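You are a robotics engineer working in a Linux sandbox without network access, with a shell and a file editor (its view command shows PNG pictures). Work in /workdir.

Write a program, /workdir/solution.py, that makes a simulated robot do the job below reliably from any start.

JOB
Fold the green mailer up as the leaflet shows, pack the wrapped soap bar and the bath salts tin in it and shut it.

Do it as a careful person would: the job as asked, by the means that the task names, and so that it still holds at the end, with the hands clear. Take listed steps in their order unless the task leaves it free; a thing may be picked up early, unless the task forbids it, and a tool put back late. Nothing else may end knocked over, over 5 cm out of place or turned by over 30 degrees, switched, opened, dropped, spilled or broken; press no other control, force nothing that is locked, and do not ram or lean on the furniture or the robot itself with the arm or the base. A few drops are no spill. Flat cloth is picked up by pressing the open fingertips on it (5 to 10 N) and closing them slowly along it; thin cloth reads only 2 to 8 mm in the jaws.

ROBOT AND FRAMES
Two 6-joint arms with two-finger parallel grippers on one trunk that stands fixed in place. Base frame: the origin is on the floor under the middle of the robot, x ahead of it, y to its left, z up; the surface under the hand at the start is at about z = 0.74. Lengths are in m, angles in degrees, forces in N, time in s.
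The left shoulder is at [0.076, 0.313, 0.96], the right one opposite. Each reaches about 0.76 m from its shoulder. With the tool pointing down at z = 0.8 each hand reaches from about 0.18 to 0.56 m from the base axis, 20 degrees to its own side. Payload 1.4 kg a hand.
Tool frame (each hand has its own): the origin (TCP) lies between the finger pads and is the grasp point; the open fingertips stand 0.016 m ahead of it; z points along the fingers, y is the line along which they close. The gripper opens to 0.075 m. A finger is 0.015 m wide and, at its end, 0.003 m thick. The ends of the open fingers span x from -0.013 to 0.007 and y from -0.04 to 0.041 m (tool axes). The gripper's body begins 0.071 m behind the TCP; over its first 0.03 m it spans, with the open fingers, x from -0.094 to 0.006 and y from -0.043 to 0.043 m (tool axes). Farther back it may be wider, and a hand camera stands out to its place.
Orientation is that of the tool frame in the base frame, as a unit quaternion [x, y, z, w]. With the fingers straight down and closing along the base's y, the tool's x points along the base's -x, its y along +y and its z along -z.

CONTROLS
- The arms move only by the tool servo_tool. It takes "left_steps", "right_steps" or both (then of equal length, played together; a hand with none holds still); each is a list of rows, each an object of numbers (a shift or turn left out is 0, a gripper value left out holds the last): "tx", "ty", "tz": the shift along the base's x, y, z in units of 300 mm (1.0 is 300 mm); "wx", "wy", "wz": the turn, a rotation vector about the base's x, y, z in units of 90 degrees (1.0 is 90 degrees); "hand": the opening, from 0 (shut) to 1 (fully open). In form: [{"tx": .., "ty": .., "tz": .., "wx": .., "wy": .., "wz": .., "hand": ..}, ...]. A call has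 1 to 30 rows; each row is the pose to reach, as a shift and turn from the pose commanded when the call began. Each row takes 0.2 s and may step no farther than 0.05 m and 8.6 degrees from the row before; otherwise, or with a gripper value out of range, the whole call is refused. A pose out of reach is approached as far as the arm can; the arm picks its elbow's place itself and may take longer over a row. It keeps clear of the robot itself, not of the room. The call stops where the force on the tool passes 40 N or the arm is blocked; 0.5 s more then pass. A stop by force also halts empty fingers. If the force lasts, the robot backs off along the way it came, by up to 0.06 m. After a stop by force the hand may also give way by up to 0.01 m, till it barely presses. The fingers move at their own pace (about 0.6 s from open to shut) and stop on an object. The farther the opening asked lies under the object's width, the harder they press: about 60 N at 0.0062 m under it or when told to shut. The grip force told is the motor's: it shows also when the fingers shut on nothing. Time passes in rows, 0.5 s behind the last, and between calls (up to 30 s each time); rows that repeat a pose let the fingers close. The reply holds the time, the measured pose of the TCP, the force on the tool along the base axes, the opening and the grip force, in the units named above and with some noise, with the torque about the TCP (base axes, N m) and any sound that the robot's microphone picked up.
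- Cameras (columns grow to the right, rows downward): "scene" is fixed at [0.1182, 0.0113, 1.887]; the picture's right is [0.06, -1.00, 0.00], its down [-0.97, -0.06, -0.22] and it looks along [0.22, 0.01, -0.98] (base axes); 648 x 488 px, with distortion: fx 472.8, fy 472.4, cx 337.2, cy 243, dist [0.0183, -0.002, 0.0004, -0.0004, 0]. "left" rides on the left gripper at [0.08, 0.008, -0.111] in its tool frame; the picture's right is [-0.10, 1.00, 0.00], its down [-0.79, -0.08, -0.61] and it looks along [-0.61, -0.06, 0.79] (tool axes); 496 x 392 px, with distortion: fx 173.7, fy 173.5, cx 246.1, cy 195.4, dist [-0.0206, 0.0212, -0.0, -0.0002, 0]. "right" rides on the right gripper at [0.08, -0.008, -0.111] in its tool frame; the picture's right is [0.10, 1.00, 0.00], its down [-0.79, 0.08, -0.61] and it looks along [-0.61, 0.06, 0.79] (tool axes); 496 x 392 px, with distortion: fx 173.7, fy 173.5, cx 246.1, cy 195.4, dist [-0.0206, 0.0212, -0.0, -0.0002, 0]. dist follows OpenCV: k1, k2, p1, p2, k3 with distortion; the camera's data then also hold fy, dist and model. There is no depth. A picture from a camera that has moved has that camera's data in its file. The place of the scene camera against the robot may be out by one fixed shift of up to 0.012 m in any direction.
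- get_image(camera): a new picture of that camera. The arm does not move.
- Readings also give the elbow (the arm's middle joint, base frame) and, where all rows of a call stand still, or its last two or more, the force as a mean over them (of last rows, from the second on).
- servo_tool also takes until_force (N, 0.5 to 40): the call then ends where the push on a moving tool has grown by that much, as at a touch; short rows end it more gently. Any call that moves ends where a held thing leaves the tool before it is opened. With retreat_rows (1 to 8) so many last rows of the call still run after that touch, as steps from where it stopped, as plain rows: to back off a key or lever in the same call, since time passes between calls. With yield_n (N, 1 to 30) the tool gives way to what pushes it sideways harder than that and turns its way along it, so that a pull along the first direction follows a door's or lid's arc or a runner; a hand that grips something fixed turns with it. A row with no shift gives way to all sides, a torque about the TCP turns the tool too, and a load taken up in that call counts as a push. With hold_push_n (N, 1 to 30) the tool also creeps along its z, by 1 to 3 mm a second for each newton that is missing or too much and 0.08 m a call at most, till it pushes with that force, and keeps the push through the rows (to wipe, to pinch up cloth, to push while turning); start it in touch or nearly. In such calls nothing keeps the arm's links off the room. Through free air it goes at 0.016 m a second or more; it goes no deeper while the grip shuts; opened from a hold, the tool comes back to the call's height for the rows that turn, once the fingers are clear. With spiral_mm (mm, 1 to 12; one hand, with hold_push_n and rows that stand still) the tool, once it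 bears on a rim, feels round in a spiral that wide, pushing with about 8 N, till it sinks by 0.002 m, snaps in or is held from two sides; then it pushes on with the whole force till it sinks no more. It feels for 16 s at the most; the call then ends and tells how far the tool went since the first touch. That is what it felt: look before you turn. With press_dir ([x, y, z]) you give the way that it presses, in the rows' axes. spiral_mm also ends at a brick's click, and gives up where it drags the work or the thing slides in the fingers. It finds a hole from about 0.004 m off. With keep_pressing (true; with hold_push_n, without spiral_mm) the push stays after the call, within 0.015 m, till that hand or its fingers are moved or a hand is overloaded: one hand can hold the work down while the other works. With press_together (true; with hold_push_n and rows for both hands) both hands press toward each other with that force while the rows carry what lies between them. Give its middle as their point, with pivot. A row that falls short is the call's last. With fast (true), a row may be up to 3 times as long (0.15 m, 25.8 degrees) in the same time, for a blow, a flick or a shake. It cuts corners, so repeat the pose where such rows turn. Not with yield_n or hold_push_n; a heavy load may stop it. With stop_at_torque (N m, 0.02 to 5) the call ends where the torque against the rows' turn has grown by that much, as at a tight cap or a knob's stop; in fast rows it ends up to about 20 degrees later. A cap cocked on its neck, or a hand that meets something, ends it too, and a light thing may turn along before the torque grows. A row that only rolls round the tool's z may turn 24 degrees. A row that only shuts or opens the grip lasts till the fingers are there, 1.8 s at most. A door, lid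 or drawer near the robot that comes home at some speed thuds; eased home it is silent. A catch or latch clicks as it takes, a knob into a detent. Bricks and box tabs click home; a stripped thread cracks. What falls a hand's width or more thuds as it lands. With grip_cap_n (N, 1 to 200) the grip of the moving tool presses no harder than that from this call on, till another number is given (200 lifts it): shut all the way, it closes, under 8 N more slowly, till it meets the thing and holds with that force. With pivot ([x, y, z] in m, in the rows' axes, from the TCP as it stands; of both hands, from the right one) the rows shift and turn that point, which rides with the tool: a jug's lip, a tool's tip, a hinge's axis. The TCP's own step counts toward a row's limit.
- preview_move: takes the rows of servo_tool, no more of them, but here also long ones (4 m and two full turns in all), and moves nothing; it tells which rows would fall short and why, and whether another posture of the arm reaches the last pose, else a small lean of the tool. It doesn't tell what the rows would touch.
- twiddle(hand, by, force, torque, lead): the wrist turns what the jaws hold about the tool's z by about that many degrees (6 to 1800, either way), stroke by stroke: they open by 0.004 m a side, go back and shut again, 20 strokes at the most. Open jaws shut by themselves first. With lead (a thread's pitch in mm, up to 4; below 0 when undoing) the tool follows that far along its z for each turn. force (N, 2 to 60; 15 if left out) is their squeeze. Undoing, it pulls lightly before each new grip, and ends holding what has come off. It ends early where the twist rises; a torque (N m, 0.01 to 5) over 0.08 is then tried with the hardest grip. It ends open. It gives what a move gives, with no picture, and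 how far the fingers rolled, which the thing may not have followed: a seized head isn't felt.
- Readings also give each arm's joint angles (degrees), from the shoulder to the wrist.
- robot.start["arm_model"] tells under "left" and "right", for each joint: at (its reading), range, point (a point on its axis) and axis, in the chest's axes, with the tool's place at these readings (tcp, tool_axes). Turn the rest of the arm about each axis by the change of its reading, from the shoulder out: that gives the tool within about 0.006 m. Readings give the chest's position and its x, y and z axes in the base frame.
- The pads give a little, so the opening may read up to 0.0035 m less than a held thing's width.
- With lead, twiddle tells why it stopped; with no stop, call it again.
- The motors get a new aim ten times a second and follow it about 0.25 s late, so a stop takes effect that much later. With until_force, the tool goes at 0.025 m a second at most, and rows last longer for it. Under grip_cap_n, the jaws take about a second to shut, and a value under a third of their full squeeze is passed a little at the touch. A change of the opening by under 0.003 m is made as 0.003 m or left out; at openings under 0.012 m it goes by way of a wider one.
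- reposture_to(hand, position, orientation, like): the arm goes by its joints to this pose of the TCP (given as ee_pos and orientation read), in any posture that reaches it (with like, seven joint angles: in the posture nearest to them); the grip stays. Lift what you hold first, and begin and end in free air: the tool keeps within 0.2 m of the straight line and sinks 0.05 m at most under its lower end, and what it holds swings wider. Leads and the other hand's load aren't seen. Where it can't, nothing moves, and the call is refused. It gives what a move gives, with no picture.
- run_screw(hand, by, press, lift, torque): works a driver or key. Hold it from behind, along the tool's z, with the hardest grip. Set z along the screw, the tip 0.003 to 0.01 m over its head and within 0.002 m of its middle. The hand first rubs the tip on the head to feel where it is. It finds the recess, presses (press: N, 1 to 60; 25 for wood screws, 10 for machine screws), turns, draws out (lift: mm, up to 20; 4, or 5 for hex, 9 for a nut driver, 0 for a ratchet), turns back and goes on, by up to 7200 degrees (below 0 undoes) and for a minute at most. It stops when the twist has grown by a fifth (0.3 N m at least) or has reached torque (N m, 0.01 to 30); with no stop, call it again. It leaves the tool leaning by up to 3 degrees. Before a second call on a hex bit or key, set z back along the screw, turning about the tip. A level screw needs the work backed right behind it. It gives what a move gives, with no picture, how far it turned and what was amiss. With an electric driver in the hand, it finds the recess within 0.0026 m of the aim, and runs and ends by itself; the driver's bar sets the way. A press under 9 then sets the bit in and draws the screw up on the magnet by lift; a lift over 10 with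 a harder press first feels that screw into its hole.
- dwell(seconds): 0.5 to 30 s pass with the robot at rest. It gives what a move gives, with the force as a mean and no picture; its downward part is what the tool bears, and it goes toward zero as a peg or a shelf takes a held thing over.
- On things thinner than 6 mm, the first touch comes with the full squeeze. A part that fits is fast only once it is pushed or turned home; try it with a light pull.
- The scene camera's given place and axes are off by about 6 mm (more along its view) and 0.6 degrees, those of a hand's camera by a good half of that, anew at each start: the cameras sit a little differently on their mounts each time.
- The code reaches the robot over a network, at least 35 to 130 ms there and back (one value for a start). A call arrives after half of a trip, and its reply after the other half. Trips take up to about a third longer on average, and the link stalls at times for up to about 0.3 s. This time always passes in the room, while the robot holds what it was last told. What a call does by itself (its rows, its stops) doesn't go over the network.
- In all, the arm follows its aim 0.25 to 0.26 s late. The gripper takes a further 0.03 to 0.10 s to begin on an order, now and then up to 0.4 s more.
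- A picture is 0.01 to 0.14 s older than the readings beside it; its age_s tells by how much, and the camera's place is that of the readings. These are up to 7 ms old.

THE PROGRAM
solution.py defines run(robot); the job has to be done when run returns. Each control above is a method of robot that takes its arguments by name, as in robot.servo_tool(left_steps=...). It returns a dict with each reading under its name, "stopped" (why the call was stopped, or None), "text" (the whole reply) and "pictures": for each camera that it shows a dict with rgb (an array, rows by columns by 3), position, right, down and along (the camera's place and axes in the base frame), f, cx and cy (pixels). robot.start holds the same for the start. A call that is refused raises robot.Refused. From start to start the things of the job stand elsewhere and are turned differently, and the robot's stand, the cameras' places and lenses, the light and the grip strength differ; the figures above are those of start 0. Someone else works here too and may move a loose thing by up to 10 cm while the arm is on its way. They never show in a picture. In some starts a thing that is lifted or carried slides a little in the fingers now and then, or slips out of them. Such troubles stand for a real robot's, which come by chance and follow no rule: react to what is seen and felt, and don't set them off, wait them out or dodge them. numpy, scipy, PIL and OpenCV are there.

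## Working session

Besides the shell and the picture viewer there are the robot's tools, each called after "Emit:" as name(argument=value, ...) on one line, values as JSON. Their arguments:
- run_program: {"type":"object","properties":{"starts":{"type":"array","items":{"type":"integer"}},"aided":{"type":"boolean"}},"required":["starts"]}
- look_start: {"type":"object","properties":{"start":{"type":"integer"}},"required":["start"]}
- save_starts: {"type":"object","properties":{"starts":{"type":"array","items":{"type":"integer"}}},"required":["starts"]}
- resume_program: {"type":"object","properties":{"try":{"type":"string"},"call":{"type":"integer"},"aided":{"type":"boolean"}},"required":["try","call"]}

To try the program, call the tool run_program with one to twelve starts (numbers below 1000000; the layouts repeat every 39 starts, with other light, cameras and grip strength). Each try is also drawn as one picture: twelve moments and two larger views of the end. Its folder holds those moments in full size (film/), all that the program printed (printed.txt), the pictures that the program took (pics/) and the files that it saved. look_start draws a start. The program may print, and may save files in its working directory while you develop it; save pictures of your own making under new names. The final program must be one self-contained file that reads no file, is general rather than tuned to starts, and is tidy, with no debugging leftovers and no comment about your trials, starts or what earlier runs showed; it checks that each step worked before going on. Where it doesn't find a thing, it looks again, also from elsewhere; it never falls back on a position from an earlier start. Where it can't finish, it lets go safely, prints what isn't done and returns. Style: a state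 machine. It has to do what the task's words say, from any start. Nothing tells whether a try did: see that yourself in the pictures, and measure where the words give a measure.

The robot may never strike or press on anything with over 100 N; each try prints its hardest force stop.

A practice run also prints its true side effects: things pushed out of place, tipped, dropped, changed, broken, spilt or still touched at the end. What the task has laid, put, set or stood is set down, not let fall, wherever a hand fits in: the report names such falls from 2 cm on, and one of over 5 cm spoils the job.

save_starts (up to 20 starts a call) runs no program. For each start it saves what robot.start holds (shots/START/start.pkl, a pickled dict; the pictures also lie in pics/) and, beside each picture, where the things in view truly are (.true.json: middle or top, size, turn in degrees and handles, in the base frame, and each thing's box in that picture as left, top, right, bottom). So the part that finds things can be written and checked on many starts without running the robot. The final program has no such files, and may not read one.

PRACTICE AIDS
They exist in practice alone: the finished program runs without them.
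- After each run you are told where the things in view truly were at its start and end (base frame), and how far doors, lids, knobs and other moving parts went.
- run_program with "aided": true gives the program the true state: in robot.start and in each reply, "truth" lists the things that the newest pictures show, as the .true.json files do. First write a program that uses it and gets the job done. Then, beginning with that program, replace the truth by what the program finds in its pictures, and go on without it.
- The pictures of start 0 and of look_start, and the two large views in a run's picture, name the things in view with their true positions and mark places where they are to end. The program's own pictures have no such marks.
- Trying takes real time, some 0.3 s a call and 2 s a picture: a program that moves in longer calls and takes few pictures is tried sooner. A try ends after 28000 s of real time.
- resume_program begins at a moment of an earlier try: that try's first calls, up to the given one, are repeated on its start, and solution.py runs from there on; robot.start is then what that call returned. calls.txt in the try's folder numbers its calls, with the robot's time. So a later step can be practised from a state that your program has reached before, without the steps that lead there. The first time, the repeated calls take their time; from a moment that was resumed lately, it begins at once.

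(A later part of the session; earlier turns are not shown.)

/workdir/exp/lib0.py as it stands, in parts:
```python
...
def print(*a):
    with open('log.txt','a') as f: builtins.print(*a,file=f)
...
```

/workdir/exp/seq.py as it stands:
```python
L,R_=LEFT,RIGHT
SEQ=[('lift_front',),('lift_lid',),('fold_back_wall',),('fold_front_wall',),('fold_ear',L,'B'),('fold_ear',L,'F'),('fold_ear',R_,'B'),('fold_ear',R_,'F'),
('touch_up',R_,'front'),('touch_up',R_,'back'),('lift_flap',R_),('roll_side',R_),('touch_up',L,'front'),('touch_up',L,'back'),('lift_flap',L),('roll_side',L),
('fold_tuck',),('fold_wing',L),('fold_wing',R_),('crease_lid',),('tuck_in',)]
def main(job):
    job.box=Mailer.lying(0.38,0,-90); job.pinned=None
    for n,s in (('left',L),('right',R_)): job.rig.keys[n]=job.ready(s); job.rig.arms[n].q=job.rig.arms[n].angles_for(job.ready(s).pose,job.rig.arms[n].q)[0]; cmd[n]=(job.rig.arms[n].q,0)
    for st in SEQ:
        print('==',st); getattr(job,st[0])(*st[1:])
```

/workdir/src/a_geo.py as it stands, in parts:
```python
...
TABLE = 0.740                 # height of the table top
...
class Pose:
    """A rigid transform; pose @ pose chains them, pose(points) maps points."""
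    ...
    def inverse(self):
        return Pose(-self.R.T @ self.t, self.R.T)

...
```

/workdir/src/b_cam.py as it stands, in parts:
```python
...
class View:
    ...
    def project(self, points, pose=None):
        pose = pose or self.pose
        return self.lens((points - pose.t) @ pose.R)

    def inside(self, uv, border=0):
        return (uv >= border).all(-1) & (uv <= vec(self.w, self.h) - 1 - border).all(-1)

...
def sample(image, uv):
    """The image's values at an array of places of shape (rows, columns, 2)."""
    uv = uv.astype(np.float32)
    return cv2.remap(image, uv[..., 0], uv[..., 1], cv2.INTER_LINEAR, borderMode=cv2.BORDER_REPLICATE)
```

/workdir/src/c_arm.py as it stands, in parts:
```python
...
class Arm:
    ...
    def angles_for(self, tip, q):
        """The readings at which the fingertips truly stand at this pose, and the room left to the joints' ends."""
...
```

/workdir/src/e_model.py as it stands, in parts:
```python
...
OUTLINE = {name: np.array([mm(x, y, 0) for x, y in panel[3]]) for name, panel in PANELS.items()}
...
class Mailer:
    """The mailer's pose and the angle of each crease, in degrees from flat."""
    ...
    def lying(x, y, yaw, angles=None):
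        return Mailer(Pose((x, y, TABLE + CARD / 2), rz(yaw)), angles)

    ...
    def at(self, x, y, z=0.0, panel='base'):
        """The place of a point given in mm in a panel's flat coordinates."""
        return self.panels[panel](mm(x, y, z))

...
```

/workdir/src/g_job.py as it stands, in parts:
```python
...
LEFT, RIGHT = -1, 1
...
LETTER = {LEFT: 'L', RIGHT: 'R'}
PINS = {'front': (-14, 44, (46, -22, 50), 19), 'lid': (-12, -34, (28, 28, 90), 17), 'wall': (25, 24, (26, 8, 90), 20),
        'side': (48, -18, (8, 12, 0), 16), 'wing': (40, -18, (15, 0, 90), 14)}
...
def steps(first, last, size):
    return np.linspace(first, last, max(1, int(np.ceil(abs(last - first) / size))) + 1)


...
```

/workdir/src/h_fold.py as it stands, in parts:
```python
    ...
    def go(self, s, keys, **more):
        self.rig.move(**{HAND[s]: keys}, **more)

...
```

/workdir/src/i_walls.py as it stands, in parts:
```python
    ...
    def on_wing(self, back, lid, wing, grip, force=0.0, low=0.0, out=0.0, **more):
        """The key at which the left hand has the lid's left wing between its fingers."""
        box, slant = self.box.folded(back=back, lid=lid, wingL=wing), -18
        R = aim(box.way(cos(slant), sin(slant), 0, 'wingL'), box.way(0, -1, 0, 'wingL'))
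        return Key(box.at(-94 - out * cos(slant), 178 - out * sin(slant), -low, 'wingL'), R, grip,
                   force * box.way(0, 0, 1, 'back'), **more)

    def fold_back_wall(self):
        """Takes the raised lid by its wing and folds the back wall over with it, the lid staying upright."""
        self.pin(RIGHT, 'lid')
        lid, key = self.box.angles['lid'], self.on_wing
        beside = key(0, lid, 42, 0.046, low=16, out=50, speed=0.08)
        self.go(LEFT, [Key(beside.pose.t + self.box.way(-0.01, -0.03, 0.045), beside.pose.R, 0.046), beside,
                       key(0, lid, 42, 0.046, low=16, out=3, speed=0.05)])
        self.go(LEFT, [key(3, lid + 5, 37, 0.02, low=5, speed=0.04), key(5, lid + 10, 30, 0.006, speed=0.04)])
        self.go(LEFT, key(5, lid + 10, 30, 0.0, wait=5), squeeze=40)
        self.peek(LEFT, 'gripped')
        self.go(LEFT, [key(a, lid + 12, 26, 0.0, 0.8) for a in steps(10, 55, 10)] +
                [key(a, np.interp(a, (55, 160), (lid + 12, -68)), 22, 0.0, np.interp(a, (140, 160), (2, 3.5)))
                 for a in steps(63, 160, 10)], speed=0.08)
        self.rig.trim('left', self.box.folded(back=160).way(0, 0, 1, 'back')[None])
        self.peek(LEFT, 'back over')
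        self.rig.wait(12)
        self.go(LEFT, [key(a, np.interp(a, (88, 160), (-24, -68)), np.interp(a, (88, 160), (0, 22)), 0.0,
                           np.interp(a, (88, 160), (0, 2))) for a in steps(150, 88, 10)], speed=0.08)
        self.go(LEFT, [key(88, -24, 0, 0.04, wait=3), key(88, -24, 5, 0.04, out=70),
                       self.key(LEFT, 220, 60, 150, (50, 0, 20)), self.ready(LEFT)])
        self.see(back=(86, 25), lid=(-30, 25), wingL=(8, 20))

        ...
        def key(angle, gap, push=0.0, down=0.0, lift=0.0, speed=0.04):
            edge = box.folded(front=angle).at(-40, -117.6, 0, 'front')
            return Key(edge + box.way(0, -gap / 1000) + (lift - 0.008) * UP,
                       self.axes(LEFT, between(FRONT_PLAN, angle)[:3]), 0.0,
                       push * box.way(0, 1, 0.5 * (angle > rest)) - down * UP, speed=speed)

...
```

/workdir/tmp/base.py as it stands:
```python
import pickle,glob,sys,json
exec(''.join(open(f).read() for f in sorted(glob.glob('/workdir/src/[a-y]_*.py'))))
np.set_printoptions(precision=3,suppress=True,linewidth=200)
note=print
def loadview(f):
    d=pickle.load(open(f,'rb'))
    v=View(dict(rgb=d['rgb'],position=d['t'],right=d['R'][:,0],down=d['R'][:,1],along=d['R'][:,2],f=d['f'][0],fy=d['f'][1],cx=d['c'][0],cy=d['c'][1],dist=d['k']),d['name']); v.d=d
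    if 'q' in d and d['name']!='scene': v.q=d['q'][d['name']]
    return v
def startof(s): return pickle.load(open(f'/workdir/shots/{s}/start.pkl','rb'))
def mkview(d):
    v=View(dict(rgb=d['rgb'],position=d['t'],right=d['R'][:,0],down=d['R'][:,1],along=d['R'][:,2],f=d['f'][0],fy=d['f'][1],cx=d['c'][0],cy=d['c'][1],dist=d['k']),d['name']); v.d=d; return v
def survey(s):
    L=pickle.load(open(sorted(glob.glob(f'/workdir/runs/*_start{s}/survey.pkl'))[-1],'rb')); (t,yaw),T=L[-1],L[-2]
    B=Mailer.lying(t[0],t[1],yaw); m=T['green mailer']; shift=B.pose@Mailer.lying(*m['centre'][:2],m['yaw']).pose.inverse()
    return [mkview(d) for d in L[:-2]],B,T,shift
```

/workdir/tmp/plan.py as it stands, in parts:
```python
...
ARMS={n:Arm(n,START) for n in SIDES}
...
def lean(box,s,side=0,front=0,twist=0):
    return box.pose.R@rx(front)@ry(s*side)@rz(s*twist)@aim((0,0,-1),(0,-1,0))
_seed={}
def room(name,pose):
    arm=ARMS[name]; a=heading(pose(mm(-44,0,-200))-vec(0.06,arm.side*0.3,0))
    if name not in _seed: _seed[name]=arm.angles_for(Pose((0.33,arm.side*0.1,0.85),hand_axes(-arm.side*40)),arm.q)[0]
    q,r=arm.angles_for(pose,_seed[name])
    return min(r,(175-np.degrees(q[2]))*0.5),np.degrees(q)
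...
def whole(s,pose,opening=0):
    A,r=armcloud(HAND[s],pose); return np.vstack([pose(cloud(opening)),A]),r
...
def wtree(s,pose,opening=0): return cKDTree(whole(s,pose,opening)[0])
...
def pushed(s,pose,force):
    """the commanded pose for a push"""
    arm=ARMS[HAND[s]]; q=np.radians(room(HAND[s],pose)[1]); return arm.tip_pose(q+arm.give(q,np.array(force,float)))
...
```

```bash
cd /workdir && cat > tmp/pf.py <<'EOF'
exec(open('/workdir/tmp/plan.py').read())
def rr(name,T):
    a=ARMS[name]; room(name,T); q,r=a.angles_for(T,_seed[name])
    return -9 if r<-50 else min(r,(np.degrees(q[2])-10)/2.5)
res=[]
for fx in (45,60):
  B=Mailer.lying(0.37,0,-88)
  trees=[wtree(-1,Pose(p,lean(B,-1,20,-18,90))) for p in (B.at(-fx,-129,0),B.at(-fx,-105,42),B.at(-fx,-130,70))]
  for x,y,side,front,tw in itertools.product((-25,-14,0),(20,32,44),(30,38,46,54),(-22,-10,0,10),(30,50,70,90)):
    T=Pose(B.at(x,y,1),lean(B,1,side,front,tw)); P=np.vstack([whole(1,T)[0][::3],whole(1,pushed(1,T,(0,0,-19)))[0][::3]])
    c=min(t.query(P,distance_upper_bound=0.08)[0].min() for t in trees)*1000
    if c<30: continue
    r=[rr('right',Pose(b.at(x,y,z),lean(b,1,side,front,tw))) for b in (Mailer.lying(0.33,0.13,-82),Mailer.lying(0.455,-0.03,-92),Mailer.lying(0.385,0.02,-82)) for z in (40,)]
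    res.append((round(min(min(r),20)+min(c,45)/3,1),fx,x,y,side,front,tw,round(min(c,99)),np.round(r).tolist()))
res.sort(reverse=True)
for r in res[:8]: print(r)
for r in [r for r in res if r[1]+r[2]<=35][:8]: print(' ',r)
print([r for r in res if r[1:7]==(45,-14,44,46,-22,50)])
EOF
time python3 tmp/pf.py
```

```text
(35.0, 60, 0, 44, 54, 10, 50, 66, [34.0, 32.0, 35.0])
(35.0, 60, 0, 44, 54, 10, 30, 74, [34.0, 31.0, 34.0])
(35.0, 60, 0, 44, 54, 0, 70, 61, [32.0, 29.0, 32.0])
(35.0, 60, 0, 44, 54, 0, 50, 77, [31.0, 27.0, 31.0])
(35.0, 60, 0, 44, 54, 0, 30, 80, [30.0, 26.0, 29.0])
(35.0, 60, 0, 44, 54, -10, 90, 51, [30.0, 26.0, 29.0])
(35.0, 60, 0, 44, 54, -10, 70, 76, [28.0, 24.0, 27.0])
(35.0, 60, 0, 44, 54, -10, 50, 99, [27.0, 21.0, 25.0])
  (35.0, 60, -25, 44, 54, 10, 50, 56, [33.0, 31.0, 34.0])
  (35.0, 60, -25, 44, 54, 10, 30, 62, [32.0, 30.0, 33.0])
  (35.0, 60, -25, 44, 54, 0, 70, 56, [30.0, 28.0, 32.0])
  (35.0, 60, -25, 44, 54, 0, 50, 67, [29.0, 27.0, 30.0])
  (35.0, 60, -25, 44, 54, 0, 30, 68, [28.0, 25.0, 29.0])
  (35.0, 60, -25, 44, 54, -10, 90, 50, [28.0, 25.0, 29.0])
  (35.0, 60, -25, 44, 54, -10, 70, 71, [26.0, 23.0, 27.0])
  (35.0, 60, -25, 44, 54, -10, 50, 75, [25.0, 21.0, 25.0])
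[(6.0, 45, -14, 44, 46, -22, 50, 99, [12.0, -9.0, 11.0])]
real	0m30.882s
user	0m30.979s
sys	0m0.088s
```

```bash
cd /workdir && cat > tmp/sub.py <<'EOF'
def sub(f,a,b,n=1):
    f='/workdir/'+f; s=open(f).read(); assert s.count(a)>=1,(f,a); open(f,'w').write(s.replace(a,b) if n==0 else s.replace(a,b,n))
EOF
python3 - <<'EOF'
exec(open('/workdir/tmp/sub.py').read())
sub('src/g_job.py',"(-14, 44, (46, -22, 50), 19)","(-14, 44, (50, -4, 50), 19)")
sub('src/i_walls.py',"wingL=wing), -18","wingL=wing), -14")
sub('src/i_walls.py',"178 - out","180 - out")
sub('src/i_walls.py',"""        self.go(LEFT, [key(a, lid + 12, 26, 0.0, 0.8) for a in steps(10, 55, 10)] +
                [key(a, np.interp(a, (55, 160), (lid + 12, -68)), 22, 0.0, np.interp(a, (140, 160), (2, 3.5)))""","""        self.go(LEFT, [key(a, lid + 12, 26, 0.0, 0.8) for a in steps(10, 55, 10)] +
                [key(a, np.interp(a, (55, 160), (lid + 12, -68)), np.interp(a, (55, 160), (24, 10)), 0.0,
                     np.interp(a, (140, 160), (2, 3.5)))""")
sub('src/i_walls.py',"np.interp(a, (88, 160), (0, 22)), 0.0,","10, 0.0,")
sub('src/i_walls.py',"[key(88, -24, 0, 0.04, wait=3), key(88, -24, 5, 0.04, out=70),","[key(88, -24, 10, 0.04, wait=3), key(88, -24, 15, 0.04, out=65),")
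EOF
python3 tmp/region.py 'lift_lid|fold_back' "[0.31,0.33,0.35,0.37,0.39,0.41]" "[-0.05,0,0.05,0.10,0.15]" "[-92,-84,-76]"; python3 tmp/region.py 'lift_front' "[0.31,0.33,0.35,0.39,0.43,0.45,0.47]" "[-0.08,0,0.08,0.15]" "[-100,-88,-76]"; python3 tmp/dry.py exp/seq.py runs/017_start8/state_49.pkl
```

```text
x: [0.31, 0.33, 0.35, 0.37, 0.39, 0.41]
yaw -92 y -0.05:  -6r795   14r795    9l884   -9l884   -9l884   -9l817 
yaw -92 y  0.00:  -6r795   14r795    9l884   -9l884   -9l884   -9l884 
yaw -92 y  0.05:  -6r795   13l889    5l884   -9l884   -9l884   -9l884 
yaw -92 y  0.10:  -6r795    5l889   -9l884   -9l884   -9l884   -9l884 
yaw -92 y  0.15:  -9l889   -9l884   -9l884   -9l884   -9l884   -9l884 
yaw -84 y -0.05:  -3r795    4l889    9l889   14l889   12l884   -9l884 
yaw -84 y  0.00:  -3r795    9l889   13l889   18l884   11l884   -9l884 
yaw -84 y  0.05:  -3r795   10l889   14l889   15l884    7l884   -9l884 
yaw -84 y  0.10:  -3r795   12l889   12l889   11l884   -9l884   -9l884 
yaw -84 y  0.15:  -7l889   -9l889   -5l889   -9l884   -9l884   -9l884 
yaw -76 y -0.05:  -9l889   -8l889   -3l889    2l889    7l889   11l889 
yaw -76 y  0.00:  -9l889   -9l889   -2l889    4l889    9l889   13l889 
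yaw -76 y  0.05:  -6l889   -0l889    4l889    9l889   14l889   17l884 
yaw -76 y  0.10:  -5r795    5l889    9l889   13l889   15l898   12l884 
yaw -76 y  0.15:  -5r795   11l889   11l889   11l889   12l884   -9l884 
x: [0.31, 0.33, 0.35, 0.39, 0.43, 0.45, 0.47]
yaw -100 y -0.08:   4l817   20l817   34l820   30l820   25l820   22l820   18l820 
yaw -100 y  0.00:   4l817   20l817   40l820   36l820   30l820   28l820   24r795 
yaw -100 y  0.08:   4l817   20l817   36r795   31r795   26r795   22r795   19r795 
yaw -100 y  0.15:   4l817   20l817   30r795   25r795   19r795   14r795    6r795 
yaw -88 y -0.08:  -9l817    9l817   27l820   32l820   27r795   23r795   19r795 
yaw -88 y  0.00:  -9l817    9l817   27l820   31r795   24r795   20r795   15r795 
yaw -88 y  0.08:  -9l817    9l817   27l820   26r795   18r795   13r795   -9r795 
yaw -88 y  0.15:  -9l817    9l817   25r795   18r795    5r795   -9r795   -9r795 
yaw -76 y -0.08:  -9l817   -4l820   16l820   27r795   19r795   13r795   -9r795 
yaw -76 y  0.00:  -9l817   -4l820   16l820   24r795   15r795    7r795   -9r795 
yaw -76 y  0.08:  -9l817   -4l820   16l820   17r795   -9r795   -9r795   -9r795 
yaw -76 y  0.15:  -9l817   -4l820   16l820   -9r795   -9r795   -9r795   -9r795 
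== ('lift_front',)
== ('lift_lid',)
== ('fold_back_wall',)
fold_back_wall:884 l rows 16 room -90@9 !!!  
fold_back_wall:886 l rows 6 room 21@0  wingL-1@0
== ('fold_front_wall',)
pin:795 r rows 9 room 64@0  lid5@7 back7@8
fold_front_wall:913 l rows 23 room 19@16 arm 29@22 !!! 
fold_front_wall:915 l rows 10 room 25@3 arm 29@0 !!! 
press_over:842 l rows 11 room 19@7 arm 24@10 !!! 
press_over:847 l rows 26 room 20@3 arm 24@0 !!! 
== ('fold_ear', -1, 'B')
unpin:785 r rows 20 room 53@19  lid5@0 back7@0
press_over:842 l rows 22 room 27@0 arm 45@21 earBL7@1
== ('fold_ear', -1, 'F')
press_over:842 l rows 27 room 20@0 arm 43@26 earFL-1@2 front4@26
press_over:847 l rows 25 room 36@10 arm 43@0 earFL4@0 front4@0
== ('fold_ear', 1, 'B')
pin:795 l rows 13 room 49@0  earFL5@12
press_over:842 r rows 22 room 27@0 arm 57@21 earBR7@1
== ('fold_ear', 1, 'F')
press_over:842 r rows 27 room 21@0 arm 48@26 earFR-1@6 front4@26
press_over:847 r rows 25 room 37@10 arm 48@0 earFR4@0 front4@0
== ('touch_up', 1, 'front')
touch_up:925 r rows 21 room 22@13 arm 55@20 front5@20
== ('touch_up', 1, 'back')
touch_up:925 r rows 15 room 15@7  wingR-1@13 earBR7@14 back7@13
touch_up:928 r rows 12 room 15@3  wingR-0@0 back7@0 earBR7@0
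== ('lift_flap', 1)
== ('roll_side', 1)
roll_side:959 r rows 17 room 32@13  innerR-1@16
roll_side:961 r rows 14 room 33@0  innerR6@0
roll_side:967 r rows 4 room 61@1 arm 51@3 earFR4@2 earBR5@3
roll_side:969 r rows 9 room 38@8 arm 44@2 earBR5@8 earFR5@5
roll_side:974 r rows 8 room 38@0 arm 54@7 earBR2@0 earFR3@0
roll_side:976 r rows 5 room 38@1 arm 51@4 earFR0@2 earBR2@1
roll_side:978 r rows 3 room 38@1 arm 54@0 earBR4@0 earFR4@0
roll_side:974 r rows 8 room 38@3 arm 54@2 earBR2@0 earFR3@0
roll_side:976 r rows 5 room 38@1 arm 51@4 earFR0@2 earBR2@1
roll_side:978 r rows 3 room 38@1 arm 54@0 earBR4@0 earFR4@0
== ('touch_up', -1, 'front')
unpin:785 l rows 10 room 46@9  earFL4@0 lid7@0 wingL8@0
pin:795 r rows 13 room 51@0  topR2@11 outerR2@11 innerR3@11 earFR4@12 lid6@11 wingR7@11
touch_up:925 l rows 21 room 21@13 arm 55@20 front5@20
== ('touch_up', -1, 'back')
touch_up:925 l rows 15 room 15@7  wingL-0@14 back7@13 earBL7@14
touch_up:928 l rows 12 room 15@3  wingL0@0 back7@0 earBL7@0
== ('lift_flap', -1)
== ('roll_side', -1)
roll_side:959 l rows 17 room 32@13  innerL-1@16
roll_side:961 l rows 14 room 33@0  innerL6@0
roll_side:967 l rows 4 room 58@1 arm 37@3 earFL4@2 earBL5@3 wingL7@3
roll_side:969 l rows 9 room 37@8 arm 44@4 earBL5@8 earFL5@5
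roll_side:974 l rows 8 room 37@0 arm 49@2 earBL2@0 earFL3@0
roll_side:976 l rows 5 room 37@1 arm 57@2 earFL0@2 earBL2@1
roll_side:978 l rows 3 room 37@1 arm 49@0 earBL4@0 earFL4@0
roll_side:974 l rows 8 room 37@1 arm 49@4 earBL2@1 earFL3@1
roll_side:976 l rows 5 room 37@1 arm 57@2 earFL0@3 earBL2@1
roll_side:978 l rows 3 room 37@1 arm 49@0 earBL4@0 earFL4@0
== ('fold_tuck',)
fold_tuck:999 l rows 17 room 10@16 arm 55@14 tuck-0@16
fold_tuck:1001 l rows 6 room 10@1  tuck3@1
fold_tuck:1003 l rows 20 room 10@0 arm 59@12 lid-1@18 wingL-1@19 tuck1@19
fold_tuck:1008 l rows 7 room 19@6  wingL-1@1 lid1@0 tuck1@0
fold_tuck:1009 l rows 26 room 15@5 arm 60@0 tuck7@2
== ('fold_wing', -1)
fold_wing:1029 l rows 15 room 9@9  wingL7@14
fold_wing:1032 l rows 10 room 13@1  wingL1@6
fold_wing:1034 l rows 3 room 19@0  wingL-1@2 lid2@2
fold_wing:1036 l rows 4 room 21@0  lid-1@3 wingL-1@2 tuck8@2
fold_wing:1039 l rows 9 room 10@8  wingL-1@0 lid3@0
== ('fold_wing', 1)
unpin:785 r rows 10 room 48@9  topR2@0 outerR2@0 innerR2@0 earFR4@0 lid8@0
pin:795 l rows 20 room 44@11  front7@18
fold_wing:1029 r rows 15 room 10@9  wingR7@14
fold_wing:1032 r rows 10 room 13@1 arm 53@9 wingR-1@8
fold_wing:1034 r rows 3 room 19@0 arm 46@2 wingR-1@0 lid2@2
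fold_wing:1036 r rows 4 room 21@0 arm 51@0 lid-1@2 wingR-1@2 tuck8@3
fold_wing:1039 r rows 9 room 11@8 arm 45@0 wingR-1@4 lid3@0
== ('crease_lid',)
unpin:785 l rows 17 room 44@4  front7@0
crease_lid:1061 l rows 23 room 28@14  lid6@22 tuck6@22
crease_lid:1061 r rows 23 room 21@14  front-1@22
crease_lid:1065 l rows 16 room 42@9  tuck-1@2 lid-1@1 wingL4@1
crease_lid:1065 r rows 16 room 34@1  front-1@0
crease_lid:1069 l rows 11 room 50@0  tuck-1@1 wingL-1@9
crease_lid:1073 l rows 25 room 41@14  wingL-1@0 tuck-1@7 lid8@5
== ('tuck_in',)
tuck_in:1094 l rows 25 room 38@11  lid-1@22 back-1@22
tuck_in:1099 r rows 8 room 47@7 arm 28@7 !!! tuck-1@5 lid5@7
tuck_in:1102 r rows 5 room 43@4 arm 29@0 !!! tuck-1@0 lid-1@4
tuck_in:1104 r rows 9 room 37@8 arm 35@0 tuck-1@4 lid-1@0
tuck_in:1108 r rows 18 room 37@0 arm 47@0 lid-1@2 tuck-1@2
tuck_in:1109 l rows 22 room 42@9  lid-1@0 back1@0
time 374
```

View /workdir/tmp/top1.png

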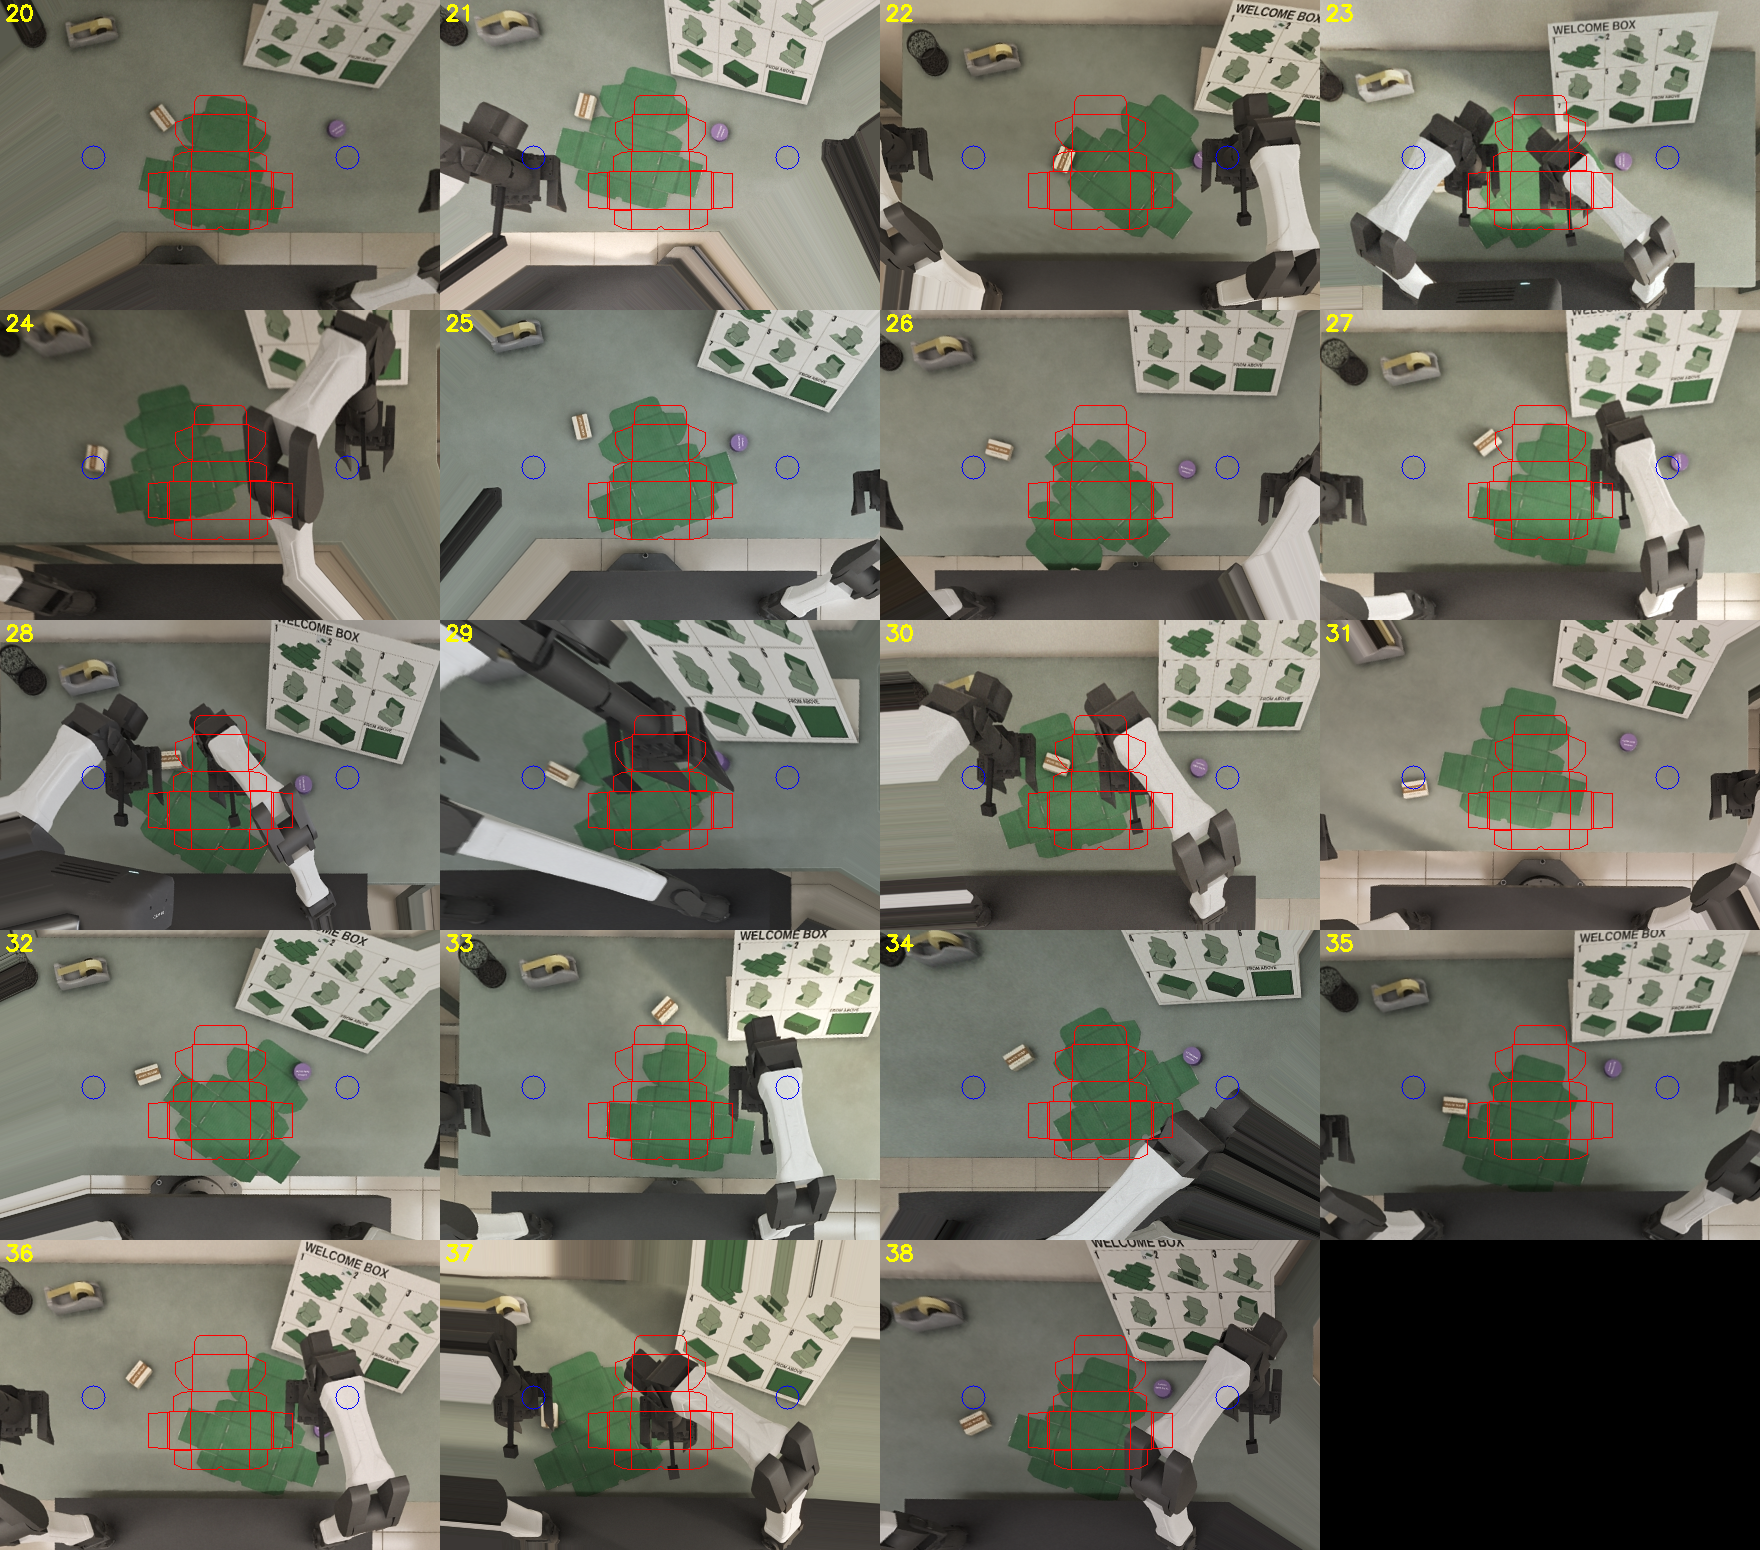

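```bash
cd /workdir && cat > tmp/mp.py <<'EOF'
exec(open('/workdir/tmp/base.py').read())
CELL=0.004
X,Y=np.meshgrid(np.arange(0.9,0.08,-CELL),np.arange(0.7,-0.7,-CELL),indexing='ij'); G=np.stack([X,Y,np.full_like(X,TABLE)],-1)
def blankmask(B):
    L=B.pose.inverse()(G); m=np.zeros(X.shape,np.uint8)
    for Q in OUTLINE.values():
        P=B.pose(Q); cv2.fillPoly(m,[np.round(np.c_[(0.7-P[:,1])/CELL,(0.9-P[:,0])/CELL]*16).astype(np.int32)],1,shift=4)
    return m
rows=[]
for s in (1,5,7,13,14,19,26,37):
    V,B,T,shift=survey(s); m=blankmask(B); ring=(cv2.dilate(m,np.ones((25,25)))-cv2.dilate(m,np.ones((7,7))))>0; core=cv2.erode(m,np.ones((5,5)))>0
    stack=[]; out={}
    for v in V:
        L=(G-v.pose.t)@v.pose.R; uv=v.project(G); ok=v.inside(uv,2)&(L[...,2]>0.02); c=sample(v.soft,uv)
        if (ok&ring).sum()>200 and (ok&core).sum()>200: out.setdefault(v.name,[]).append((np.median(c[ok&ring],0),np.median(c[ok&core],0)))
        stack.append((v.name,c,ok))
    tab={n:np.median([a for a,b in o],0) for n,o in out.items()}
    print(s,' '.join(f"{n[0]} {np.round(tab[n]).astype(int)} b{np.round(np.median([b for a,b in o],0)/tab[n],2)} sd{np.std([a[1] for a,b in o]):.0f}" for n,o in out.items()))
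    A=np.array([np.where(ok[...,None],c/tab[n]*120,np.nan) for n,c,ok in stack])
    import warnings; warnings.simplefilter('ignore')
    rows.append(np.nan_to_num(np.nanmedian(A[1:],0)).clip(0,255)); rows.append(np.nan_to_num(A[0]).clip(0,255))
im=np.vstack([np.hstack(rows[i:i+4]) for i in range(0,16,4)]).astype(np.uint8)
cv2.imwrite('/workdir/tmp/m.png',cv2.resize(im[...,::-1],None,fx=1.3,fy=1.3))
EOF
python3 tmp/mp.py
```

```text
1 s [135 144 141] b[0.56 0.81 0.64] sd0 l [127 133 127] b[0.55 0.81 0.63] sd21 r [135 139 134] b[0.56 0.82 0.64] sd7
5 s [122 125 114] b[0.58 0.87 0.67] sd0 l [142 120 102] b[0.59 0.87 0.66] sd28 r [105 104  94] b[0.6  0.86 0.65] sd18
7 s [119 132 128] b[0.63 0.91 0.72] sd0 l [123 136 129] b[0.57 0.84 0.66] sd35 r [110 122 116] b[0.57 0.84 0.65] sd12
13 s [120 124 110] b[0.57 0.83 0.64] sd0 l [141 145 128] b[0.55 0.81 0.63] sd25 r [136 133 115] b[0.55 0.8  0.62] sd9
14 s [159 161 147] b[0.58 0.83 0.66] sd0 l [137 143 135] b[0.58 0.84 0.66] sd13 r [139 148 139] b[0.58 0.84 0.67] sd36
19 s [102 110 103] b[0.55 0.82 0.63] sd0 l [113 118 106] b[0.54 0.81 0.62] sd24 r [ 89 102  97] b[0.53 0.81 0.62] sd28
26 s [130 130 116] b[0.55 0.81 0.63] sd0 l [140 143 126] b[0.54 0.79 0.62] sd7 r [135 134 121] b[0.54 0.79 0.61] sd36
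37 s [132 130 112] b[0.6  0.87 0.67] sd0 l [165 167 145] b[0.55 0.78 0.61] sd32 r [111 108  90] b[0.71 0.79 0.69] sd26
```

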